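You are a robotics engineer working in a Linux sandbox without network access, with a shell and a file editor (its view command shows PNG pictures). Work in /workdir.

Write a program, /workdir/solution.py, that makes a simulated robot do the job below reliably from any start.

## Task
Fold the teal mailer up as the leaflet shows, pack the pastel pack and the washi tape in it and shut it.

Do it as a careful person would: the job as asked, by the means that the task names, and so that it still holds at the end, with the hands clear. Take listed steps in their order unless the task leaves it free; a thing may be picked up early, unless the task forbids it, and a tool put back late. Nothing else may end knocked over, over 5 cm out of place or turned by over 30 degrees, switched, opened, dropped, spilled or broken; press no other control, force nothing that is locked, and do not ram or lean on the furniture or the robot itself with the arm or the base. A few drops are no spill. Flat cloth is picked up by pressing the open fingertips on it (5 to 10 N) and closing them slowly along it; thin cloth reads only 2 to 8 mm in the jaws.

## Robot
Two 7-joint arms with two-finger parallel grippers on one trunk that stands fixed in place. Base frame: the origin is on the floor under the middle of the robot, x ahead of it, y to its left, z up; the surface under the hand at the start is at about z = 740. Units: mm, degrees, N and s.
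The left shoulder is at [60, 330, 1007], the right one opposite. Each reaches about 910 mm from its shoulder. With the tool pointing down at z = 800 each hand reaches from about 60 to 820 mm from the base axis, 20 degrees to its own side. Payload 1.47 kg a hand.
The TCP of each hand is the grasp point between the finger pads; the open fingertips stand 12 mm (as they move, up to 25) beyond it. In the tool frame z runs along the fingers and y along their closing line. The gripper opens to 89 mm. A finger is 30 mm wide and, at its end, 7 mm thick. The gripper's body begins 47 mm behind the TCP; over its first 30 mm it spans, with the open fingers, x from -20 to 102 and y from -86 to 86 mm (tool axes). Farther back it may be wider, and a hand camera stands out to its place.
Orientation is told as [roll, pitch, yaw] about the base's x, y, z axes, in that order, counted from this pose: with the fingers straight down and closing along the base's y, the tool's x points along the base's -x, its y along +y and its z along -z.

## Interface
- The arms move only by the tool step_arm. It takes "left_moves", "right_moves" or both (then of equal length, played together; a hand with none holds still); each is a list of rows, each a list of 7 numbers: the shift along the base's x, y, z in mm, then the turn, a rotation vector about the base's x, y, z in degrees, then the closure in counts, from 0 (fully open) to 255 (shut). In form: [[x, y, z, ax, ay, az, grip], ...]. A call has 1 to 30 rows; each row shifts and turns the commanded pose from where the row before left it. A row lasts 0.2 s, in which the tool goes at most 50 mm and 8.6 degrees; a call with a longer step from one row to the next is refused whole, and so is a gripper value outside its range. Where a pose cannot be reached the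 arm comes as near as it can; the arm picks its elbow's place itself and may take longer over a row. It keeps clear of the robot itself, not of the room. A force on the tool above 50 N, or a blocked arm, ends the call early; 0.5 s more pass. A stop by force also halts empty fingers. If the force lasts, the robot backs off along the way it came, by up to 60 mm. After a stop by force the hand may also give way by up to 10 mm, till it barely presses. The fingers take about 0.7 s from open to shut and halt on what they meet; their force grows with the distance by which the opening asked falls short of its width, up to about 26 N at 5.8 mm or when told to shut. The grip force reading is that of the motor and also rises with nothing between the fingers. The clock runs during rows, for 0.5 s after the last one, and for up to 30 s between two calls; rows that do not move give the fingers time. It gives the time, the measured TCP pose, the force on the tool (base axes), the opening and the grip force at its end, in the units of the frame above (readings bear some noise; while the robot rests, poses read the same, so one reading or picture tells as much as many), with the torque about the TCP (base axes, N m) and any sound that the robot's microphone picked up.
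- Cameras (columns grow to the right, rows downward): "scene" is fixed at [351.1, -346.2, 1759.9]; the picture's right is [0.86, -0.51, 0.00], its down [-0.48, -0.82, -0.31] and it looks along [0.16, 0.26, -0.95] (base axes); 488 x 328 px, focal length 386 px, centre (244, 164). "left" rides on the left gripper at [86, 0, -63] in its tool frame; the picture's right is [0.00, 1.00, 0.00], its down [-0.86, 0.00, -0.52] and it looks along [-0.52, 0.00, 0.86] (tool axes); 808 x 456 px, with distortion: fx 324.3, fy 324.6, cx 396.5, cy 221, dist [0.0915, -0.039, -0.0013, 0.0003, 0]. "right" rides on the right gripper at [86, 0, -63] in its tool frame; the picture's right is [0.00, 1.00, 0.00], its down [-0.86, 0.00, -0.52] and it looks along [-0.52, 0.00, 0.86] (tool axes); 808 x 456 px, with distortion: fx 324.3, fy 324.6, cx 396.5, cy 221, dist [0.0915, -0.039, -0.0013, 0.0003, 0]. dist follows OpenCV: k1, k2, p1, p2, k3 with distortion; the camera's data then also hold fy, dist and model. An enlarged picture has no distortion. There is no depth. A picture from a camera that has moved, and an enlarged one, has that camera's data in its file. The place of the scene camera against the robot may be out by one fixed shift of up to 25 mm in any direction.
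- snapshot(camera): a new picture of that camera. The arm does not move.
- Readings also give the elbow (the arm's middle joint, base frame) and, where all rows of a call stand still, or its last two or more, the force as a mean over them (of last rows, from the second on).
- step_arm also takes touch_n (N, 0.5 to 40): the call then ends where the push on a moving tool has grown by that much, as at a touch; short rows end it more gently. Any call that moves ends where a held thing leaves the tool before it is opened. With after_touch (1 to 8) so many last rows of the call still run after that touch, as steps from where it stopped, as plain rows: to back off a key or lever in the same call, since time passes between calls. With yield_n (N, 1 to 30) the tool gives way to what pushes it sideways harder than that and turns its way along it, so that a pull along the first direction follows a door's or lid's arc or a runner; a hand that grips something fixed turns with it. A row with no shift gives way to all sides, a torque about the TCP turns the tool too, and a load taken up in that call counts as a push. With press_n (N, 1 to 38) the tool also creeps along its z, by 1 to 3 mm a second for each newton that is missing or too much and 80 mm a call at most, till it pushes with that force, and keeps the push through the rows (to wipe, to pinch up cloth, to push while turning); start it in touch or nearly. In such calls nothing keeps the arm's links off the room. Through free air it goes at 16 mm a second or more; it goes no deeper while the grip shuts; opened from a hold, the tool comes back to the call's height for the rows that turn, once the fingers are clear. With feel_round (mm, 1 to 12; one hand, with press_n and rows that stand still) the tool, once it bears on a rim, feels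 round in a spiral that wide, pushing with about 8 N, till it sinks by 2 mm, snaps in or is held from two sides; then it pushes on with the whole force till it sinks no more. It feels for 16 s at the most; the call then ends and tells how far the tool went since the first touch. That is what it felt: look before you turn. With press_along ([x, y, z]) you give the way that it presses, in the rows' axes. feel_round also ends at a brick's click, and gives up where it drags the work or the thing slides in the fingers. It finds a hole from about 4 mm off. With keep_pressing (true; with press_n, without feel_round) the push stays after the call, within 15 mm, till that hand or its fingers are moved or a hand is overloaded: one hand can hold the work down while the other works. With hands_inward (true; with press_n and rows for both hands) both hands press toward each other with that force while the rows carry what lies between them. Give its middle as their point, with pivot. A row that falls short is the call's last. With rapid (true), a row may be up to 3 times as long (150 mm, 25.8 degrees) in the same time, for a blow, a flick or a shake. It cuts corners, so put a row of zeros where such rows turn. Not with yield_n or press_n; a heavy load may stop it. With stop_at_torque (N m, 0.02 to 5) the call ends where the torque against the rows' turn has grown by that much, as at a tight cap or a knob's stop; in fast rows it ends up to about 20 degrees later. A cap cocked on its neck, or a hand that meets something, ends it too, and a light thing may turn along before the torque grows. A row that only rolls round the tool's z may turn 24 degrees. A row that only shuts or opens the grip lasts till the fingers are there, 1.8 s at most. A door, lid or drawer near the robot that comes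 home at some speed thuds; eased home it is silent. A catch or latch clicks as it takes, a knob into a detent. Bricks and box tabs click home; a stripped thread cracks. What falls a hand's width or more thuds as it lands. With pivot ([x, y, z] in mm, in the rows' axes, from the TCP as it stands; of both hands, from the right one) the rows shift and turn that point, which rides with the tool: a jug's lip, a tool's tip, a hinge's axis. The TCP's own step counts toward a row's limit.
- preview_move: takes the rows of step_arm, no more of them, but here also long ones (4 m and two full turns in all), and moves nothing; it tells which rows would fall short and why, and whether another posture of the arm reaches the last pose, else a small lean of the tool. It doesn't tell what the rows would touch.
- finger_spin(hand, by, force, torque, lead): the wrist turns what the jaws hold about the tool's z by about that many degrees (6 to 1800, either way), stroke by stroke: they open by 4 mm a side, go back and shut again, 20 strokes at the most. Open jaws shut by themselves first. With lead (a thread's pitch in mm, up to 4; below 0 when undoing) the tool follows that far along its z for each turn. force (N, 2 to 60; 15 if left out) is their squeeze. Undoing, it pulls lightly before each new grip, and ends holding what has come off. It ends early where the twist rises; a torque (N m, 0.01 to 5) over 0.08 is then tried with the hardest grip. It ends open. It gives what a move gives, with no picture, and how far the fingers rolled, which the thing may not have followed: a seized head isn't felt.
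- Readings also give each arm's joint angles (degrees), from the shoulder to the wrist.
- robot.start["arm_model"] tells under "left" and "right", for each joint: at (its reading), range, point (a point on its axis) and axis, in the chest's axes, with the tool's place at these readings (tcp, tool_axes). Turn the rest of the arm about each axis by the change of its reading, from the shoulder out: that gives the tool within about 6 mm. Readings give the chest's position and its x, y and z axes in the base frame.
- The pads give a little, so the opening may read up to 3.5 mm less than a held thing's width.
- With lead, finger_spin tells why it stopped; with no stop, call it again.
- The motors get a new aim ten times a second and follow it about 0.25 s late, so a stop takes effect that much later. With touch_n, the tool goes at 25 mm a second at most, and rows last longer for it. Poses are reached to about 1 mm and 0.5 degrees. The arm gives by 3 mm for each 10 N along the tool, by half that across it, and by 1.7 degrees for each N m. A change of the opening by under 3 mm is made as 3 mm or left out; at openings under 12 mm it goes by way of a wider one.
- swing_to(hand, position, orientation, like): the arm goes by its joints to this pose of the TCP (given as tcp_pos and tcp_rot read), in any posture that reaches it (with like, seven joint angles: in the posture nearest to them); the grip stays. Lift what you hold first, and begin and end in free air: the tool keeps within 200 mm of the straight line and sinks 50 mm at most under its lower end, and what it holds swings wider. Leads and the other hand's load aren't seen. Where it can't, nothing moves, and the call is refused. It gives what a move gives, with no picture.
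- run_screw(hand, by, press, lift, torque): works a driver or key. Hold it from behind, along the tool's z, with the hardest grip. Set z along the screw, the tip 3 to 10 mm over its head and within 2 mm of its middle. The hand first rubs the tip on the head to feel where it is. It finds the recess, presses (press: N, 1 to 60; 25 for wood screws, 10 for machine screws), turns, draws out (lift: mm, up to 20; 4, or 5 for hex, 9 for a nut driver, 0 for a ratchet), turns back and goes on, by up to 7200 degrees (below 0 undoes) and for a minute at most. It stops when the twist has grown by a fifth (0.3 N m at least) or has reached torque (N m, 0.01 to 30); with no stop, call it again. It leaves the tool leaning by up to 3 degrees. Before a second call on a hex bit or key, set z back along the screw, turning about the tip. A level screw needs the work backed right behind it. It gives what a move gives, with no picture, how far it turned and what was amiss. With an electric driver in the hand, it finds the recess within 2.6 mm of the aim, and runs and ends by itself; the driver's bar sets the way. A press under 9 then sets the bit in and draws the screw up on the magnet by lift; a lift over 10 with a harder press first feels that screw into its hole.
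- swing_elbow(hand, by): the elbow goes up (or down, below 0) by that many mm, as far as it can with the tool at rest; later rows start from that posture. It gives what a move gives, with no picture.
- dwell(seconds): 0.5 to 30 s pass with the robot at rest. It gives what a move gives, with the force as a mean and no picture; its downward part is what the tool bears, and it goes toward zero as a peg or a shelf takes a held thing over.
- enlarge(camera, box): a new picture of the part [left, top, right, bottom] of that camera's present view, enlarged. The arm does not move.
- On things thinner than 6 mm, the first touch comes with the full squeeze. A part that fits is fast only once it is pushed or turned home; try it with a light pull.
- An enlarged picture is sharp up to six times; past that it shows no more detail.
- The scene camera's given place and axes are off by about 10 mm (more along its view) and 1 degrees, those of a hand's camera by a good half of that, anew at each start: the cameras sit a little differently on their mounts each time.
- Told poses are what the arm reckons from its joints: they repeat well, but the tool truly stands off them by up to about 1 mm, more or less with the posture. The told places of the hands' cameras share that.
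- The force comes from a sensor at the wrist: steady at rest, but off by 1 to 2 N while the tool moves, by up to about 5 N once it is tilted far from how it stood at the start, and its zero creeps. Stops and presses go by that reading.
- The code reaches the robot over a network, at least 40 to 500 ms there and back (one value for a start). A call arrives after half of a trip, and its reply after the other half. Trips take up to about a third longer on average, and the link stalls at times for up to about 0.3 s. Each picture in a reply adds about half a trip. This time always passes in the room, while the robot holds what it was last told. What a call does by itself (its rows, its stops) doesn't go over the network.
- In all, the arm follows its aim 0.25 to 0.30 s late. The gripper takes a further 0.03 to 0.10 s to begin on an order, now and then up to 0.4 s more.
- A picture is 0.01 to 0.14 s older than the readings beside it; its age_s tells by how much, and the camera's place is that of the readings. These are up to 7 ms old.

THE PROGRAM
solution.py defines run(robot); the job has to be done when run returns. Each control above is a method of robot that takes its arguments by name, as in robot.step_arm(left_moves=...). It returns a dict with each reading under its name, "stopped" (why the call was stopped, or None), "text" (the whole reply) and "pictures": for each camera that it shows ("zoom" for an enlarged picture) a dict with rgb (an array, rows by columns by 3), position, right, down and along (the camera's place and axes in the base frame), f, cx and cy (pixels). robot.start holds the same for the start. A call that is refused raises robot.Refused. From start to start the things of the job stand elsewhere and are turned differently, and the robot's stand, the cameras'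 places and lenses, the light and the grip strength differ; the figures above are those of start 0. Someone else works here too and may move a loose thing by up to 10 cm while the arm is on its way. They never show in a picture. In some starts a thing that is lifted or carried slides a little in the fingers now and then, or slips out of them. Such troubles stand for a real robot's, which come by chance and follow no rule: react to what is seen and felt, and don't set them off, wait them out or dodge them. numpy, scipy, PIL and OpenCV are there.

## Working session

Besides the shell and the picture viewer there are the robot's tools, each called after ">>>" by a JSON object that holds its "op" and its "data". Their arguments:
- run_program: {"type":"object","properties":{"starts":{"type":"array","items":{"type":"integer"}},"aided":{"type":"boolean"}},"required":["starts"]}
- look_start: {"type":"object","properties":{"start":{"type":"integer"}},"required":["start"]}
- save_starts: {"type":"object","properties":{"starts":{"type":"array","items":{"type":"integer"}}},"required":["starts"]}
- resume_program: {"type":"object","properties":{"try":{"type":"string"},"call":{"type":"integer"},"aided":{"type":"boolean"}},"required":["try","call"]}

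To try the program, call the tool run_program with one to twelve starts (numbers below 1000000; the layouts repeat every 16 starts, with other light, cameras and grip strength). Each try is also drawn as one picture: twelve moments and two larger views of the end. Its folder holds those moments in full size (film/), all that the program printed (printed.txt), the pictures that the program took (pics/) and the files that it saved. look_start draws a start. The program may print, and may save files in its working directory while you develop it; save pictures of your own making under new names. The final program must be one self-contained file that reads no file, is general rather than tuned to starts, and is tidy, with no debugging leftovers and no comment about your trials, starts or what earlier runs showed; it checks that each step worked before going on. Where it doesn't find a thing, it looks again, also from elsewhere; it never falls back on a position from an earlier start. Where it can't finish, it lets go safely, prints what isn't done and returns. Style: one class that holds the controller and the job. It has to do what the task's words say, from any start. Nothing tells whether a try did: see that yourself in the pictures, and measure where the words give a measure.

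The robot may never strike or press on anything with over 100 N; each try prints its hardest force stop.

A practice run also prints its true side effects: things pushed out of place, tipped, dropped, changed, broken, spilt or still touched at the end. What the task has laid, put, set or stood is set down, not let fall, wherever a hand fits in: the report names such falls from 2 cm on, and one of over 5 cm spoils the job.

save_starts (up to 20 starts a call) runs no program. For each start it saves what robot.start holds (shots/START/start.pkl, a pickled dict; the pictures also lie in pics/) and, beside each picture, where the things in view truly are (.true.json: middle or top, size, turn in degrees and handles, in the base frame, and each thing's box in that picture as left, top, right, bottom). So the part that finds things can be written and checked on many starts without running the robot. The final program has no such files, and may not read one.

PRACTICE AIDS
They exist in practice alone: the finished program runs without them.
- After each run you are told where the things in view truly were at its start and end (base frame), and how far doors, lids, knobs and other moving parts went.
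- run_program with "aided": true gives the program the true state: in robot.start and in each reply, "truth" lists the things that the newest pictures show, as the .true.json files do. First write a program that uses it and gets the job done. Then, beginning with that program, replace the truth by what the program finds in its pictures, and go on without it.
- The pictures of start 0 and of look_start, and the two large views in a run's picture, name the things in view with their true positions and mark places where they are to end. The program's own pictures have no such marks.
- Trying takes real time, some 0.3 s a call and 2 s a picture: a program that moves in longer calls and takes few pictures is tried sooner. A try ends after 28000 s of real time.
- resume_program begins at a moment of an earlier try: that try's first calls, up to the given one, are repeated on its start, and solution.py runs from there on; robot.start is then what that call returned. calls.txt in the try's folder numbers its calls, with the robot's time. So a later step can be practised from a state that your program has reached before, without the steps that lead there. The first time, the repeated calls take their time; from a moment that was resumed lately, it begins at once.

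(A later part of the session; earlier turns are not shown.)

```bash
        self.move(guide, way(130, -100, 150, turn=90, ahead=-20), way(0, -95, 70, ahead=-40),
                  way(0, -85, 14, ahead=-48), way(0, -67, 14))
        self.move(lid, *[on_lid(angle) for angle in np.linspace(90, 36, 8)])
        self.move(guide, way(0, -105, 30), way(0, -105, 92))
        self.move(lid, on_lid(30))
        self.move(guide, way(0, -54, 92), step=10)
        self.move(lid, *[on_lid(angle) for angle in np.linspace(30, 22, 4)])
        self.move(guide, way(0, -100, 100), way(130, -100, 150, ahead=-20))
        self.move(lid, *[on_lid(angle) for angle in (15, 8, 0, -4)])
        self.wait(3)
        self.move(lid, way(z=110), step=10)
        self.wait(3)
        self.move(lid, way(v=-30))
        z = self.feel_down(lid, 55, push=1.5)
        self.move(lid, way(z=200), way(200))
        self.check(z is not None and z < 69, "the lid does not stay shut")

    # ------------------------------------------------------------------ the job

    def note(self, *what):
        pass

    def run(self):
        steps = [("lay the mailer out", self.prepare), ("fold the box", self.fold_box),
                 ("pack the things", self.pack_things), ("fold the lid's flaps", self.fold_lid_flaps),
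                 ("shut the lid", self.shut_lid)]
        for done, (name, step) in enumerate(steps):
            try:
                step()
            except (RuntimeError, self.robot.Refused) as trouble:
                print(f"Stopped, as {trouble}. Not done: {', '.join(name for name, _ in steps[done:])}.")
                return
        print("The mailer is folded, packed and shut.")


EOF
cat > src/90_run.py <<'EOF'
def run(robot):
    MailerJob(robot).run()
EOF
cat > dev.py <<'EOF'
import sys, pickle
np.set_printoptions(precision=1,suppress=True,linewidth=250)
class Spy:
    """logs every call with the truth, if there is one"""
    def __init__(s,robot):
        s.r=robot; s.start=robot.start; s.Refused=robot.Refused; s.n=0; s.T={}; s.A={}; s.f=open('log.txt','w'); s.job=None; s.t=0; s.eat(robot.start); s.P={}
    def eat(s,r):
        for t in r.get('truth',[]) or []: s.T[t['name'].replace('teal mailer ','')]=t
    def log(s,*a): print(*a,file=s.f,flush=True)
    def __getattr__(s,name):
        def call(**kw):
            fr=sys._getframe(1); st=[]
            while fr:
                if fr.f_code.co_name not in('play','move','move_both','<listcomp>','<dictcomp>','<module>','run','_run_code','run_path','_run_module_code','_run_module_as_main','look'): st.append((fr.f_code.co_name,fr.f_lineno))
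                fr=fr.f_back
            s.n+=1; tag='<'.join(f'{a}:{b}' if i<2 else a for i,(a,b) in enumerate(st[:2]))
            try: r=getattr(s.r,name)(**kw)
            except Exception as e: s.log(s.n,tag,'REFUSED',e); raise
            s.eat(r); j=s.job; s.t=r.get('time_s',s.t)
            if name=='snapshot': return r
            o=[s.n,'t%.0f'%s.t,tag]
            fr=j.box if j.box is not None else ROBOT; old=j.reading; j.reading=r
            for k in HAND:
                if HAND[k]+'_moves' in kw or kw.get('hand')==HAND[k] or np.linalg.norm(j.force(k))>6:
                    p=seen_from(fr,j.tip(k))*(k,1,1); F=j.force(k)@turned((0,0,fr[2]))*(k,1,1); q=j.read(k,'joint angles')
                    o+=[HAND[k][0].upper(),'%.0f,%.0f,%.0f'%tuple(p),'F%.1f,%.1f,%.1f'%tuple(F),'w%.1f'%j.opening(k),'q%d,%d,%d,%d'%(q[0],q[2],q[5],q[6])]
            j.reading=old
            if 'teal mailer' in s.T:
                m=s.T['teal mailer']; d=seen_from(fr,m['centre']); o+=['| d%.0f,%.0f,%.0f'%(d[0],d[1],wrap(m['yaw']-fr[2]))+(' tilt%d'%m['tilt'] if m['tilt']>2 else '')]
                for k,t in sorted(s.T.items()):
                    if 'now' in t and abs(t['now']-s.A.get(k,0))>2.5: s.A[k]=t['now']; o.append(''.join(w[0] for w in k.split())+'=%.0f'%t['now'])
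                for k in (PACK,TAPE):
                    if k in s.T:
                        t=s.T[k]; c=np.array(t['centre']+[t['yaw'],t['tilt']])
                        if k not in s.P or abs(c-s.P[k]).max()>2.5: s.P[k]=c; o.append(k.split()[1]+'@%.0f,%.0f,%.0f'%tuple(seen_from(fr,c[:3]))+'/%.0f/%.0f'%(wrap(c[3]-fr[2]),c[4]))
            o+=['#'+l[:110] for l in r['text'].split('\n') if not l.startswith(('left_','right_','chest','time_s','stops so far')) and 'joints allow' not in l and 'as much as was asked' not in l]
            s.log(*o); return r
        return call
class Dev(MailerJob):
    def note(self,*a): self.robot.log('   note',*a)
    def fit_mailer(self,views,pose,flat_sides=None,calibrate=False):
        self.quality=None; p=super().fit_mailer(views,pose,flat_sides,calibrate); m=self.robot.T.get('teal mailer')
        self.note('fit',p,self.quality,'err',None if p is None or m is None else p-(*m['centre'][:2],m['yaw']))
        if flat_sides is not None or p is None: pickle.dump(([{a:b for a,b in v.items() if a!='teal'} for v in views],pose,flat_sides,m),open('fit%03d.pkl'%self.robot.n,'wb'))
        return p
    def state(self): return dict(box=None if self.box is None else self.box.tolist(),edge=self.edge,things={k:None if v is None else v.tolist() for k,v in self.things.items()},mount={k:v.tolist() for k,v in self.mount.items()},grip=self.grip,yaw={k:float(self.goal[k][3]) for k in HAND})
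    def restore(self,st):
        self.box=np.array(st['box']); self.edge=st['edge']; self.things={k:np.array(v) for k,v in st['things'].items()}; self.mount={k:np.array(v) for k,v in st['mount'].items()}; self.grip=st['grip']
        for k in HAND: self.goal[k][3]=st['yaw'][k]; self.settle(k)
def marked(name):
    def step(self,*a,**k):
        with open('states.txt','a') as f: print(self.robot.n,name,a,'|',repr(self.state()).replace('np.float64',''),file=f)
        return getattr(MailerJob,name)(self,*a,**k)
    setattr(Dev,name,step)
for _n in('fold_box','raise_side','roll_side','pack_things','fold_lid_flaps','shut_lid','fold_ear'): marked(_n)
def dev(robot):
    s=Spy(robot)
    if 'left_tcp_pos' not in robot.start: s.start=robot.dwell(seconds=.5)
    s.job=Dev(s); return s.job
EOF
cat > build.sh <<'EOF'
#!/bin/bash
# build.sh final | dev | <experiment file>
cd /workdir
if [ "$1" = final ]; then cat src/*.py > solution.py
elif [ "$1" = dev ]; then { cat src/[0-8]*.py dev.py; printf 'def run(robot):\n    dev(robot).run()\n'; } > solution.py
else cat src/[0-8]*.py dev.py "$1" > solution.py; fi
python -m py_compile solution.py && wc -l solution.py
EOF
chmod +x build.sh; ./build.sh dev
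```

```text
1024 solution.py
```

```bash
cd /workdir && cat build.sh && wc -l src/*.py dev.py && cat src/00_head.py src/10_motion.py
```

```text
#!/bin/bash
# build.sh final | dev | <experiment file>
cd /workdir
if [ "$1" = final ]; then cat src/*.py > solution.py
elif [ "$1" = dev ]; then { cat src/[0-8]*.py dev.py; printf 'def run(robot):\n    dev(robot).run()\n'; } > solution.py
else cat src/[0-8]*.py dev.py "$1" > solution.py; fi
python -m py_compile solution.py && wc -l solution.py
  177 src/00_head.py
  149 src/10_motion.py
  175 src/20_see.py
  139 src/30_lay.py
  142 src/40_fold.py
  103 src/50_pack.py
   78 src/60_shut.py
    2 src/90_run.py
   59 dev.py
 1024 total
"""Fold the teal mailer, pack the pastel pack and the washi tape in it and shut it.

Units are mm, degrees, N and s. The mailer's frame has its origin under the middle of its base,
u along the front wall, v toward the lid and z up from the table. A side, and the hand on that side,
is k = -1 (left) or +1 (right); s = k * u is the distance toward a hand's own side.
"""
import cv2
import numpy as np
from scipy.optimize import least_squares, minimize
from scipy.spatial.transform import Rotation

# ---- Robot
HAND = {-1: "left", 1: "right"}
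LEAD = -1                       # the hand that takes the front wall first
OPEN = 88.8                     # widest opening of the jaws
FINGERS_DOWN = np.diag([-1.0, 1.0, -1.0])

# ---- Table
TABLE = 740.0
SQUARE = -90.0                  # the mailer's heading with its front wall toward the robot
ROBOT = (0.0, 0.0, SQUARE)      # the base frame, told like the mailer's
WORK_X, WORK_Y = 480.0, 43.0 * LEAD

# ---- Mailer
CARD = 2.5
HALF_DEPTH = 61.5               # from the base's middle to the front and back creases
WALL = 63.5
NOTCH = (160.5, 79.5)           # where a fingertip fits between an ear and a side flap
PINCH = WALL - 26               # from the fingertips that hold the front wall to its crease
# Right half of the flat blank's outline, from the front edge round to the end of the tuck flap.
OUTLINE = [(0, -125), (95.5, -125), (128, -121), (153.5, -107), (153.5, -64.5), (166, -59.5), (230.5, -56.5),
           (230.5, 56.5), (166, 59.5), (153.5, 64.5), (153.5, 107), (128, 121), (90, 125), (106, 133),
           (119, 144), (129, 157), (142, 178), (142, 220), (88, 238.5), (83, 248), (83, 284), (78, 294),
           (68, 301.5), (60, 303.5), (0, 303.5)]

# ---- Things to pack
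PACK, TAPE = "pastel pack", "washi tape"
SIZE = {PACK: (50.0, 100.0), TAPE: (47.0, 47.0)}
HEIGHT = 18.0
LIKENESS = {PACK: 0.6, TAPE: 0.52}      # least correlation with the pattern of its top face
STRIPES = [(-17.3, (245, 205, 30)), (-10.4, (210, 45, 40)), (-3.5, (120, 60, 150)),
           (3.5, (40, 160, 150)), (10.4, (220, 180, 120)), (17.3, (40, 38, 36))]


def vec(*values):
    return np.array(values, float)


def sind(angle):
    return np.sin(np.radians(angle))


def cosd(angle):
    return np.cos(np.radians(angle))


def wrap(angle, period=360):
    return (angle + period / 2) % period - period / 2


def turned(rotvec):
    return Rotation.from_rotvec(rotvec, degrees=True).as_matrix()


def placed(frame, points):
    """Base-frame places of points that are given in a frame (x, y, heading) on the table."""
    return np.asarray(points, float) @ turned((0, 0, frame[2])).T + vec(frame[0], frame[1], TABLE)


def seen_from(frame, points):
    """The inverse of placed."""
    return (np.asarray(points, float) - vec(frame[0], frame[1], TABLE)) @ turned((0, 0, frame[2]))


def rectangle(half_u, half_v):
    return np.array([(-half_u, -half_v), (half_u, -half_v), (half_u, half_v), (-half_u, half_v)], float)


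def at_height(polygon, z):
    return np.column_stack([polygon, np.full(len(polygon), z)])


def blank_outline():
    half = np.array(OUTLINE, float)
    return np.vstack([half, half[-2:0:-1] * (-1, 1)])


def edge_points(polygon, z, spacing=8.0):
    """Points along an anticlockwise polygon at height z, clear of its corners, and their outward normals."""
    points, normals = [], []
    for a, b in zip(polygon, np.roll(polygon, -1, axis=0)):
        length = np.linalg.norm(b - a)
        along = (b - a) / length
        for step in np.linspace(7, length - 7, int(length / spacing)) if length > 20 else ():
            points.append((*(a + step * along), z))
            normals.append((along[1], -along[0], 0))
    return np.array(points), np.array(normals)


def finger_reach(width):
    """How far the fingertips stand beyond the TCP at this opening: they swing on links."""
    return np.sqrt(55.0 ** 2 - (width / 2 - 8.9) ** 2) - 29.6


def tool_pose(goal):
    """TCP place and axes for a goal [place (3), yaw, lean along x and y, working point in the tool (3)]."""
    axes = turned((-goal[5], goal[4], 0)) @ turned((0, 0, goal[3])) @ FINGERS_DOWN
    return goal[:3] - axes @ goal[6:], axes


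def way(s=None, v=None, z=None, **more):
    """A waypoint of a hand's working point, in the mailer's frame or in the given `frame`.

    turn: where the hand's camera stands: 0 front, 90 inward, 180 toward the lid, 270 outward.
    out, ahead: how far the hand's body leans toward its own side and toward the lid.
    finger: 1 works with the tip of the finger that is inward at turn 0, not with the middle of the tips.
    deep: works with a point that much beyond the tips.
    width: the opening; with squeeze, the jaws are told to shut on something that wide.
    What is left out stays as it is, but naming `turn` clears the leans, `finger` and `deep`.
    """
    fields = dict(out=0, ahead=0, finger=0, deep=0) if "turn" in more else {}
    fields.update({"squeeze": False} if "width" in more else {}, s=s, v=v, z=z, **more)
    return {name: value for name, value in fields.items() if value is not None}


def project(view, points, mount=None):
    """Pixels of base-frame points in a view; the mount corrects the camera's told place and axes."""
    mount = view["mount"] if mount is None else mount
    local = ((np.asarray(points) - view["position"]) @ view["axes"] - mount[:3]) @ turned(mount[3:])
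    depth = np.maximum(local[..., 2], 1e-3)
    x, y = local[..., 0] / depth, local[..., 1] / depth
    k1, k2, p1, p2, k3 = view["dist"]
    r2 = np.minimum(x * x + y * y, 2.4)
    gain = 1 + r2 * (k1 + r2 * (k2 + r2 * k3))
    x, y = x * gain + 2 * p1 * x * y + p2 * (r2 + 2 * x * x), y * gain + p1 * (r2 + 2 * y * y) + 2 * p2 * x * y
    return np.clip(np.stack([view["f"] * x + view["cx"], view["fy"] * y + view["cy"]], -1), -9999, 9999)


def sample(image, pixels, outside=0.0):
    """An image's values at a grid of pixels."""
    pixels = pixels.astype(np.float32)
    return cv2.remap(image, pixels[..., 0], pixels[..., 1], cv2.INTER_LINEAR, borderValue=(outside,) * 3)


def top_view(view, image, frame, half, step, z):
    """An image of a view as it lies on the level z, round the origin of a frame."""
    u, v = np.meshgrid(*(np.arange(-h, h + step / 2, step) for h in half))
    return sample(image, project(view, placed(frame, np.stack([u, v, np.full_like(u, z)], -1))))


def tealness(rgb):
    """From -1 (surely not the mailer's colour) to 1 (surely the mailer's colour)."""
    r, g, b = cv2.split(cv2.GaussianBlur(rgb.astype(np.float32), (0, 0), 0.7))
    return np.clip((((g + b) / 2 - r) / (r + g + b + 30) - 0.04) / 0.10, -1, 1)


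def colouring(thing, rgb):
    """What a thing is matched by, little changed by shadows: pinkness for the tape, hues for the pack."""
    r, g, b = cv2.split(rgb.astype(np.float32))
    total = r + g + b + 50
    if thing == TAPE:
        return np.clip((r + b - 2 * g) / total, 0, 0.12)
    return cv2.merge([(r - g) / total, (b - g) / total, 0.15 * np.log(total / 600)])


def pattern(thing):
    """The colouring of a thing's top face, at one pixel a millimetre."""
    if thing == TAPE:
        ring = abs(np.hypot(*np.mgrid[-32:33, -32:33]) - 19.5) < 4.5
        return cv2.GaussianBlur(np.float32(ring), (0, 0), 1)
    along, across = np.mgrid[-48:49, -24:25]
    face = np.full((*along.shape, 3), (245, 240, 225), np.uint8)
    for offset, colour in STRIPES:
        face[(abs(across - offset) < 3) & (abs(along + 7) < 25.5)] = colour
    return colouring(thing, cv2.GaussianBlur(face, (0, 0), 1))


class MailerJob:
    """The controller of both arms, and the job. A step that fails its check raises RuntimeError."""

    def __init__(self, robot):
        self.robot = robot
        self.reading = robot.start
        self.box = None             # the mailer's pose (x, y, heading)
        self.edge = None            # x of the table's front edge
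        self.things = {}            # last seen pose of the pack and of the tape
        self.mount = {k: np.zeros(6) for k in HAND}
        self.grip = {k: dict(width=OPEN, squeeze=False, finger=0, deep=0) for k in HAND}
        self.aim = {}               # the TCP pose that the robot was last told
        self.goal = {}              # where the working point is meant to be, see tool_pose
        for k in HAND:
            self.settle(k)

    # ------------------------------------------------------------------ moving and feeling

    def read(self, k, name):
        return np.array(self.reading[f"{HAND[k]}_{name}"], float)

    def force(self, k):
        return self.read(k, "wrist_force")

    def opening(self, k):
        return float(self.read(k, "grip_width"))

    def measured(self, k):
        axes = Rotation.from_euler("xyz", self.read(k, "tcp_rot"), degrees=True).as_matrix() @ FINGERS_DOWN
        return self.read(k, "tcp_pos"), axes

    def working_point(self, k):
        grip = self.grip[k]
        return vec(0, k * grip["finger"] * grip["width"] / 2, finger_reach(grip["width"]) + grip["deep"])

    def tip(self, k):
        """Where the working point truly is, in the base frame."""
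        place, axes = self.measured(k)
        return place + axes @ self.working_point(k)

    def height(self, k):
        return self.tip(k)[2] - TABLE

    def settle(self, k):
        """Take the measured pose as both the commanded and the wanted one."""
        self.aim[k] = self.measured(k)
        axes = self.aim[k][1]
        back = -axes[:, 2]
        lean = back[:2] * np.degrees(np.arccos(min(back[2], 1.0))) / max(np.linalg.norm(back[:2]), 1e-9)
        upright = turned((lean[1], -lean[0], 0)) @ axes @ FINGERS_DOWN
        near = self.goal[k][3] if k in self.goal else 0.0
        yaw = near + wrap(np.degrees(np.arctan2(upright[1, 0], upright[0, 0])) - near)
        self.goal[k] = np.r_[self.tip(k), yaw, lean, self.working_point(k)]

    def next_goal(self, k, goal, waypoint):
        """The goal that a waypoint makes of the one before it."""
        frame = waypoint.get("frame", self.box)
        self.grip[k].update({name: waypoint[name] for name in self.grip[k] if name in waypoint})
        twist, axes = wrap(frame[2] - SQUARE), turned((0, 0, frame[2]))[:2, :2]
        u, v, z = seen_from(frame, goal[:3])
        lean_u, lean_v = goal[4:6] @ axes
        f = {**dict(s=k * u, v=v, z=z, turn=k * (twist - goal[3]), out=k * lean_u, ahead=lean_v), **waypoint}
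        return np.r_[placed(frame, (k * f["s"], f["v"], f["z"])), twist - k * f["turn"],
                     axes @ (k * f["out"], f["ahead"]), self.working_point(k)]

    def closure(self, k):
        return 255 if self.grip[k]["squeeze"] else int(round(255 * (1 - self.grip[k]["width"] / OPEN)))

    def move(self, k, *waypoints, **options):
        return self.move_both({k: waypoints}, **options)

    def move_both(self, paths, step=38, **options):
        """Lead the hands through their waypoints together; True if a touch that was asked for ended it."""
        targets = []
        if any(np.linalg.norm(tool_pose(self.goal[k])[0] - self.aim[k][0]) > 2 for k in HAND):
            targets.append({k: (*tool_pose(self.goal[k]), self.closure(k)) for k in HAND})
        for i in range(max(map(len, paths.values()))):
            before = dict(self.goal)
            for k, waypoints in paths.items():
                if i < len(waypoints):
                    self.goal[k] = self.next_goal(k, before[k], waypoints[i])
            change = {k: self.goal[k] - before[k] for k in HAND}
            rows = max(max(np.linalg.norm(tool_pose(self.goal[k])[0] - tool_pose(before[k])[0]) / step,
                           np.linalg.norm(change[k][3:6]) / 8) for k in HAND)
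            for part in np.linspace(0, 1, max(int(np.ceil(rows - 1e-6)), 1) + 1)[1:]:
                targets.append({k: (*tool_pose(before[k] + part * change[k]), self.closure(k)) for k in HAND})
        return self.play(targets, list(paths), options)

    def play(self, targets, movers, options):
        """Send TCP poses and closures as rows, and deal with what stops them."""
        while targets:
            batch, targets = targets[:30], targets[30:]
            rows = {}
            for k in HAND:
                if k in movers or np.linalg.norm(batch[-1][k][0] - self.aim[k][0]) > 1:
                    poses = [self.aim[k]] + [target[k] for target in batch]
                    rows[f"{HAND[k]}_moves"] = [
                        [*(b[0] - a[0]).tolist(), *Rotation.from_matrix(b[1] @ a[1].T).as_rotvec(degrees=True).tolist(),
                         b[2]] for a, b in zip(poses, poses[1:])]
                    self.aim[k] = poses[-1][:2]
            self.reading = self.robot.step_arm(**rows, **options)
            text = self.reading["text"]
            if not self.reading["stopped"] and "out of reach" not in text:
                continue
            self.aim = {k: self.measured(k) for k in HAND}
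            if "left the tool" in text and not any(self.lost(k) for k in HAND):
                gaps = [sum(np.linalg.norm(target[k][0] - self.aim[k][0]) + 300 * np.linalg.norm(
                    target[k][1] - self.aim[k][1]) for k in movers) for target in batch]
                targets = batch[int(np.argmin(gaps)):] + targets
                continue
            for k in movers:
                self.settle(k)
            if "as much as was asked" in text:
                return True
            raise RuntimeError(self.reading["stopped"] or "a pose is out of reach")
        return False

    def lost(self, k):
        """Whether a hand that should hold something has shut on nothing."""
        return self.grip[k]["squeeze"] and self.opening(k) < 0.4 * self.grip[k]["width"]

    def jaws(self, k, width, squeeze=False):
        """Open or shut the jaws with the arm at rest."""
        place, axes = tool_pose(self.goal[k])
        self.grip[k].update(width=width, squeeze=squeeze)
        self.goal[k] = np.r_[place + axes @ self.working_point(k), self.goal[k][3:6], self.working_point(k)]
        self.move(k, way(frame=ROBOT))

    def wait(self, seconds):
        self.reading = self.robot.dwell(seconds=seconds)

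    def feel_down(self, k, lowest, push=3):
        """Lower a hand till it touches; its height there, or None if nothing is met."""
        return self.height(k) if self.move(k, way(z=lowest, frame=ROBOT), step=4, touch_n=push) else None

    def swing(self, k, frame, s, v, z, turn):
        """Take a hand through free air into the arm's usual posture, fingers down, with the TCP at a place."""
        yaw = wrap(frame[2] - SQUARE) - k * turn
        self.reading = self.robot.swing_to(hand=HAND[k], position=placed(frame, (k * s, v, z)).tolist(),
                                           orientation=[0, 0, float(wrap(yaw))],
                                           like=[50, -15, -30, 120, -8, 75, float(-k * yaw - 150)])
        self.goal[k][3] = yaw
        self.settle(k)

    @staticmethod
    def check(holds, trouble):
        if not holds:
            raise RuntimeError(trouble)
```

```bash
cd /workdir && cat src/20_see.py src/30_lay.py
```

```text
    # ------------------------------------------------------------------ seeing

    def look(self, k):
        picture = self.robot.snapshot(camera=HAND[k])["pictures"][HAND[k]]
        axes = np.array([picture["right"], picture["down"], picture["along"]], float).T
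        return dict(picture, k=k, axes=axes, position=np.array(picture["position"], float), mount=self.mount[k],
                    teal=tealness(picture["rgb"]))

    @staticmethod
    def search_blank(views, step=6.0, half=(780, 660), size=56):
        """The rough pose at which the flat blank covers the most teal, or None if that is too little."""
        middle = (560, 0, SQUARE)
        teal = sum(top_view(view, view["teal"], middle, half, step, CARD) for view in views)
        found = []
        for angle in range(-180, 180, 5):
            shape = np.zeros((2 * size + 1,) * 2, np.float32)
            corners = blank_outline() @ turned((0, 0, angle))[:2, :2].T / step + size
            cv2.fillPoly(shape, [np.int32(corners * 16)], 1, shift=4)
            _, cover, _, pixel = cv2.minMaxLoc(cv2.matchTemplate(teal, shape, cv2.TM_CCORR))
            place = placed(middle, (*((np.array(pixel) + size) * step - half), 0))
            found.append((cover / shape.sum(), place[0], place[1], wrap(angle + SQUARE)))
        return np.array(max(found)[1:]) if max(found)[0] > 0.5 else None

    @staticmethod
    def mailer_edges(view, pose, flat_sides):
        """Points and outward normals, in its frame, where the mailer stands out against the table in a view.

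        flat_sides is None for the flat blank; else the walls stand, but for the sides that it lists.
        """
        if flat_sides is None:
            return edge_points(blank_outline(), CARD)
        rim = rectangle(99.5, 63)
        lid = [(u, v, z) for u in (-150, 150) for v, z in ((55, 70), (10, 250), (110, 250), (70, 70))]
        solids = [np.vstack([at_height(rim, 0), at_height(rim, 65)]), lid]
        points, normals = map(np.vstack, zip(edge_points(rim, 0), edge_points(rim, 65)))
        for k in flat_sides:
            flap = np.array([(166, -59.5), (230.5, -56.5), (230.5, 56.5), (166, 59.5)]) * k
            solids.append(at_height(rectangle(66, 59) + (k * 164, 0), CARD))
            standing = k * normals[:, 0] < 0.5
            points, normals = map(np.vstack, zip((points[standing], normals[standing]), edge_points(flap, CARD)))
        covered = np.zeros(view["teal"].shape, np.float32)
        for solid in solids:
            cv2.fillConvexPoly(covered, cv2.convexHull(np.int32(project(view, placed(pose, solid)))), 1)
        free = sample(covered, project(view, placed(pose, points + 5 * normals))[None], 1)[0] < 0.5
        return points[free], normals[free]

    @staticmethod
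    def trace(view, pose, points, normals, reach, band=8):
        """The edge points at which teal ends within reach, with their normals and the pixels of that end."""
        offsets = np.arange(-reach - band / 2, reach + band / 2 + 0.1, 0.5)
        pixels = project(view, placed(pose, points[:, None] + offsets[None, :, None] * normals[:, None]))
        sums = np.cumsum(np.pad(sample(view["teal"], pixels, np.nan), ((0, 0), (1, 0))), axis=1)
        fall = (2 * sums[:, band:-band] - sums[:, :-2 * band] - sums[:, 2 * band:]) / band
        best, every = np.nan_to_num(fall).argmax(axis=1), np.arange(len(points))
        good = (fall[every, best] > 0.8) & (best > 0) & (best < fall.shape[1] - 1) & ~np.isnan(sums[:, -1])
        ends = (pixels[every, best + band - 1] + pixels[every, best + band]) / 2
        return points[good], normals[good], ends[good]

    def fit_mailer(self, views, pose, flat_sides=None, calibrate=False):
        """The pose that lays the mailer's edges on the pictures' edges, or None if too few of them agree.

        With calibrate, the hand cameras' mounts are fitted too: the blank is their target.
        """
        def mount(x, view):
            return x[3:9] if view["k"] < 0 else x[9:15]

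        def misses(x, view, points, normals, ends):
            a, b = (project(view, placed(x[:3], p), mount(x, view))
                    for p in (points, points + np.cross((0, 0, 1), normals)))
            along, across = b - a, ends - a
            return (along[:, 0] * across[:, 1] - along[:, 1] * across[:, 0]) / np.linalg.norm(along, axis=1)

        x = np.r_[pose, self.mount[-1], self.mount[1]]
        free = 15 if calibrate else 3
        for reach in (26, 14, 7, 4):
            traced, sought = [], 0
            for view in views:
                view = dict(view, mount=mount(x, view))
                points, normals = self.mailer_edges(view, x[:3], flat_sides)
                if len(points):
                    sought += np.isfinite(sample(view["teal"], project(view, placed(x[:3], points))[None], np.nan)).sum()
                    traced.append((view, *self.trace(view, x[:3], points, normals, reach)))
            if sum(len(part[1]) for part in traced) < 15:
                return None

            def errors(guess):
                full = np.r_[guess, x[free:]]
                doubt = full[3:free] / np.tile((3, 3, 5, 0.3, 0.3, 0.3), 2)[:free - 3]
                return np.concatenate([misses(full, *part) for part in traced if len(part[1])] + [doubt])

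            x[:free] = least_squares(errors, x[:free], loss="cauchy", f_scale=reach / 4, x_scale="jac").x
        agreeing = np.vstack([part[2][abs(misses(x, *part)) < 2.5] for part in traced if len(part[1])])
        self.quality = (len(agreeing), sought, np.linalg.eigvalsh(agreeing[:, :2].T @ agreeing[:, :2]).round())
        if len(agreeing) < 0.55 * sought or np.linalg.eigvalsh(agreeing[:, :2].T @ agreeing[:, :2])[0] < 5:
            return None
        if calibrate:
            self.mount = {-1: x[3:9], 1: x[9:15]}
        return vec(x[0], x[1], wrap(x[2]))

    def search_box(self, view, flat_sides):
        """The rough pose of the raised mailer, within a good hand's width of where it was."""
        points, normals = self.mailer_edges(view, self.box, flat_sides)
        probes = np.concatenate([points + gap * normals for gap in (-20, -6, 6, 20)])
        signs = np.repeat((1, 1, -1, -1), len(points))
        shifts = at_height(np.mgrid[-120:121:8, -120:121:8].reshape(2, -1).T, 0)
        found = []
        for heading in self.box[2] + np.arange(-45, 46, 5):
            pixels = project(view, placed((*self.box[:2], heading), probes) + shifts[:, None])
            scores = sample(view["teal"], pixels) @ signs
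            found.append((scores.max(), *(self.box[:2] + shifts[scores.argmax(), :2]), heading))
        return np.array(max(found)[1:])

    @staticmethod
    def spot(view, thing, near, radius, z=HEIGHT):
        """The pose of the pack or the tape, with its top at height z within radius of a place, or None."""
        image, face = colouring(thing, view["rgb"]), pattern(thing)
        half, n = (face.shape[1] // 2, face.shape[0] // 2), int(radius + 60) // 2
        region = top_view(view, image, (*near[:2], 0), (2 * n, 2 * n), 2.0, z)
        grain = np.random.default_rng(0).normal(0, 0.004, region.shape).astype(np.float32)
        found = []
        for heading in range(0, 360, 10) if thing == PACK else (0,):
            upright = cv2.warpAffine(region, cv2.getRotationMatrix2D((n, n), heading, 1), region.shape[1::-1])
            _, score, _, pixel = cv2.minMaxLoc(cv2.matchTemplate(upright + grain, face[::2, ::2], cv2.TM_CCOEFF_NORMED))
            found.append((score, *placed((*near[:2], heading), (*(2 * (np.array(pixel) - n) + half), 0))[:2], heading))

        def unlikeness(pose):
            return -cv2.matchTemplate(top_view(view, image, pose, half, 1.0, z), face, cv2.TM_CCOEFF_NORMED)[0, 0]

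        rough = np.array(max(found)[1:])
        simplex = rough + np.vstack([np.zeros(3), 2 * np.eye(3)])
        best = minimize(unlikeness, rough, method="Nelder-Mead", options=dict(initial_simplex=simplex, xatol=0.2))
        return best.x if -best.fun > LIKENESS[thing] else None

    def overview(self, v=430, s=170):
        """Pictures of the table from both hands, held high."""
        for k in HAND:
            self.swing(k, ROBOT, s, v, 350, 0)
        return [self.look(k) for k in HAND]

    def find_blank(self):
        """Find the flat blank, and calibrate the hand cameras on it from two sides."""
        for v, s in ((430, 170), (380, 230), (520, 260), (430, 140)):
            views = self.overview(v, s)
            rough = self.search_blank(views)
            if rough is None:
                continue
            above = (min(rough[0] - 40, 520), np.clip(rough[1], -100, 100), SQUARE)
            self.move_both({k: [way(165, 0, 260, turn=90, frame=above)] for k in HAND})
            self.box = self.fit_mailer(views + [self.look(k) for k in HAND], rough, calibrate=True)
            if self.box is not None:
                return [dict(view, mount=self.mount[view["k"]]) for view in views]
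        raise RuntimeError("the flat mailer is not to be seen")

    def find_blank_again(self):
        """Measure the flat blank's pose from where the hands are, or else from higher up."""
        views = [self.look(k) for k in HAND]
        pose = self.fit_mailer(views, self.box)
        if pose is None:
            self.find_blank()
        else:
            self.box = pose

    def find_box(self, k, flat_sides=()):
        """Measure the raised mailer's pose with a hand that is free to rise beside it."""
        for s, v in ((40, -10), (110, -20), (10, -50), (170, 0)):
            self.move(k, way(z=280, frame=ROBOT), way(s, v, 280, turn=10, width=OPEN))
            view = self.look(k)
            pose = self.fit_mailer([view], self.box, flat_sides)
            if pose is None:
                pose = self.fit_mailer([view], self.search_box(view, flat_sides), flat_sides)
            if pose is not None:
                self.box = pose
                return view
        raise RuntimeError("the mailer is not to be seen")

    # ------------------------------------------------------------------ laying the blank out

    def prepare(self):
        """Find everything, and lay the blank square to the robot with its front wall over the table's edge."""
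        views = self.find_blank()
        for thing in SIZE:
            found = [self.spot(view, thing, (560, 0), 560) for view in views[::1 if thing == PACK else -1]]
            self.things[thing] = next((pose for pose in found if pose is not None), None)
        self.feel_table_edge()
        for _ in range(8):
            if np.linalg.norm(self.box[:2] - (self.edge + 122, WORK_Y)) < 7 and abs(wrap(self.box[2] - SQUARE)) < 2.5:
                self.push_to_edge()
                if np.all(abs(self.box - (self.edge + 97, WORK_Y, SQUARE)) < (4, 12, 1.5)):
                    return
            self.make_room()
            self.slide_blank()
        raise RuntimeError("the blank does not stay where it is laid")

    def feel_table_edge(self):
        k = LEAD
        self.move_both({k: [way(20, 245, 120, turn=90, width=0, frame=ROBOT), way(z=15, frame=ROBOT)],
                        -k: [way(260, 450, 260, turn=90, frame=ROBOT)]})
        self.check(self.feel_down(k, -10) is None, "the table is too near to work at its edge")
        self.check(self.move(k, way(v=490, frame=ROBOT), step=5, touch_n=4), "the table's edge is not felt")
        self.edge = self.tip(k)[0] + 11
        self.move(k, way(v=self.edge - 25, frame=ROBOT), way(z=120, frame=ROBOT), way(160, 400, 200, frame=ROBOT))

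    def plan_slide(self, pose):
        """One slide of the blank toward its place: the left hand's notch, and the poses on the way.

        The fingertips sit in two opposite notches, whose line may stand 64 degrees from the robot's shoulders.
        """
        spread = np.degrees(np.arctan2(NOTCH[1], NOTCH[0]))
        off = wrap(pose[2] - SQUARE)
        sense = np.sign(off) or 1.0
        if abs(off) < 93:
            notch, slant, end = vec(-NOTCH[0], sense * NOTCH[1], 0), -sense * spread, 0.0
        else:
            notch, slant, end = vec(NOTCH[0], sense * NOTCH[1], 0), sense * (spread - 180), sense * 90
        parts = np.linspace(0, 1, int(max(abs(off - end) / 4, np.linalg.norm(pose[:2] - (self.edge + 122, WORK_Y)) / 9)) + 3)
        angles = off + (end - off) * parts
        on_table = self.edge + np.maximum(np.hypot(*NOTCH) * abs(sind(angles + slant)) + 32, 122)
        shifted = np.minimum(1.6 * parts, 1)
        xs = np.maximum(pose[0] + (on_table[-1] - pose[0]) * shifted, np.minimum(on_table, max(pose[0], on_table[-1])))
        xs = np.minimum(xs, pose[0] + 12 * np.arange(len(xs)))
        return notch, np.column_stack([xs, pose[1] + (WORK_Y - pose[1]) * shifted, SQUARE + angles])

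    def slide_blank(self):
        """Slide and turn the blank between two fingertips, and see where it has got to."""
        planned = self.box
        notch, poses = self.plan_slide(planned)
        stance = {k: self.notch_stance(k, -k * notch, poses) for k in HAND}

        def in_notch(k, gap, z, frame):
            u, v, _ = -k * (notch + gap * np.sign(notch))
            return way(k * u, v, z, frame=frame, width=0, **stance[k])

        self.move_both({k: [way(z=200, frame=ROBOT), in_notch(k, 12, 170, planned)] for k in HAND})
        self.find_blank_again()
        if np.linalg.norm(self.box[:2] - planned[:2]) > 5 or abs(wrap(self.box[2] - planned[2])) > 2:
            return
        self.move_both({k: [in_notch(k, 12, 12, planned)] for k in HAND})
        level = {k: self.feel_down(k, -10) for k in HAND}
        if all(z is not None and z < 8 for z in level.values()):
            self.move_both({k: [in_notch(k, 0, level[k] - 0.5, planned)] for k in HAND}, step=5)
            self.move_both({k: [in_notch(k, 0, level[k] - 0.5, pose) for pose in poses[1:]] for k in HAND})
            self.box = poses[-1]
        self.move_both({k: [in_notch(k, 3, 8, self.box), in_notch(k, 3, 170, self.box)] for k in HAND})
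        self.find_blank_again()

    @staticmethod
    def notch_stance(k, notch, poses):
        """How a hand stands in a notch: jaws along u, leaning along u only as far as the arm's reach needs."""
        twist = wrap(poses[len(poses) // 2, 2] - SQUARE)
        turn = 180 * round((110 + k * twist) / 180)
        for out in sorted(range(-40, 41, 4), key=abs):
            wrists = [placed(pose, notch + 272 * vec(k * sind(out), 0, 0)) for pose in poses]
            if np.linalg.norm(np.array(wrists)[:, :2] - (60, -330 * k), axis=1).max() < 675:
                break
        return dict(turn=turn, out=out)

    def push_to_edge(self):
        """Push the blank square by its back notches till its front wall stands out over the table's edge."""
        def in_notch(gap, z):
            return way(NOTCH[0] + gap, NOTCH[1] + gap, z, turn=180, width=0)

        self.move_both({k: [way(z=170, frame=ROBOT), in_notch(12, 100), in_notch(12, 8)] for k in HAND})
        level = {k: self.feel_down(k, -10) for k in HAND}
        if all(z is not None and z < 4 for z in level.values()):
            self.move_both({k: [way(NOTCH[0], NOTCH[1] + 9, level[k] - 0.5)] for k in HAND}, step=6)
            self.box = vec(self.edge + 97, self.box[1], SQUARE)
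            self.move_both({k: [way(NOTCH[0], NOTCH[1] - 1)] for k in HAND}, step=6)
        self.move_both({k: [in_notch(3, 4), in_notch(3, 170)] for k in HAND})
        self.find_blank_again()

    def room_needed(self, cell=4):
        """A function that tells how far points lie from what the blank and the fingers will pass over."""
        taken = np.zeros((1200 // cell, 1600 // cell), np.uint8)

        def cells(points):
            return np.clip(np.int32((points[..., :2] + (0, 800)) / cell), 0, np.array(taken.shape) - 1)

        def take(frame, polygon):
            cv2.fillPoly(taken, [cells(placed(frame, at_height(polygon, 0)))[:, ::-1].copy()], 1)

        pose = self.box
        for _ in range(2):
            notch, poses = self.plan_slide(pose)
            for pose in poses:
                take(pose, blank_outline())
                for k in HAND:
                    take(pose, rectangle(20, 28) + k * (notch + 6 * np.sign(notch))[:2])
        take((self.edge + 97, WORK_Y, SQUARE), blank_outline())
        take((self.work_x(), WORK_Y, SQUARE), rectangle(245, 150))
        take((self.edge + 97, WORK_Y, SQUARE), rectangle(245, 110))
        distance = cv2.distanceTransform(1 - taken, cv2.DIST_L2, 5) * cell
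        return lambda points: distance[tuple(np.moveaxis(cells(points), -1, 0))]

    def work_x(self):
        return max(WORK_X, self.edge + 80)

    def make_room(self):
        """Set the pack and the tape aside if the blank or the hands need their place."""
        room = self.room_needed()
        for thing in SIZE:
            if self.things[thing] is None:
                self.find_thing(thing)
            x, y, heading = self.things[thing]
            outline = np.mgrid[-1:1:5j, -1:1:9j].reshape(2, -1).T * SIZE[thing] / 2
            outline = at_height(outline if thing == PACK else outline[np.hypot(*outline.T) < 27], 0)
            if room(placed(self.things[thing], outline)).min() > 8:
                continue
            k = -1 if y > WORK_Y else 1
            spots = [(spot_x, -k * side, heading) for spot_x in np.arange(self.edge + 80, min(self.edge + 400, 680), 15)
                     for side in range(200, 500, 10)]
            spots = [spot for spot in spots if room(placed(spot, outline)).min() > 22]
            spots.sort(key=lambda spot: np.hypot(spot[0] - x, spot[1] - y) + 2 * max(abs(spot[1]) - abs(y), 0))
            self.set_aside(thing, k, spots)
```

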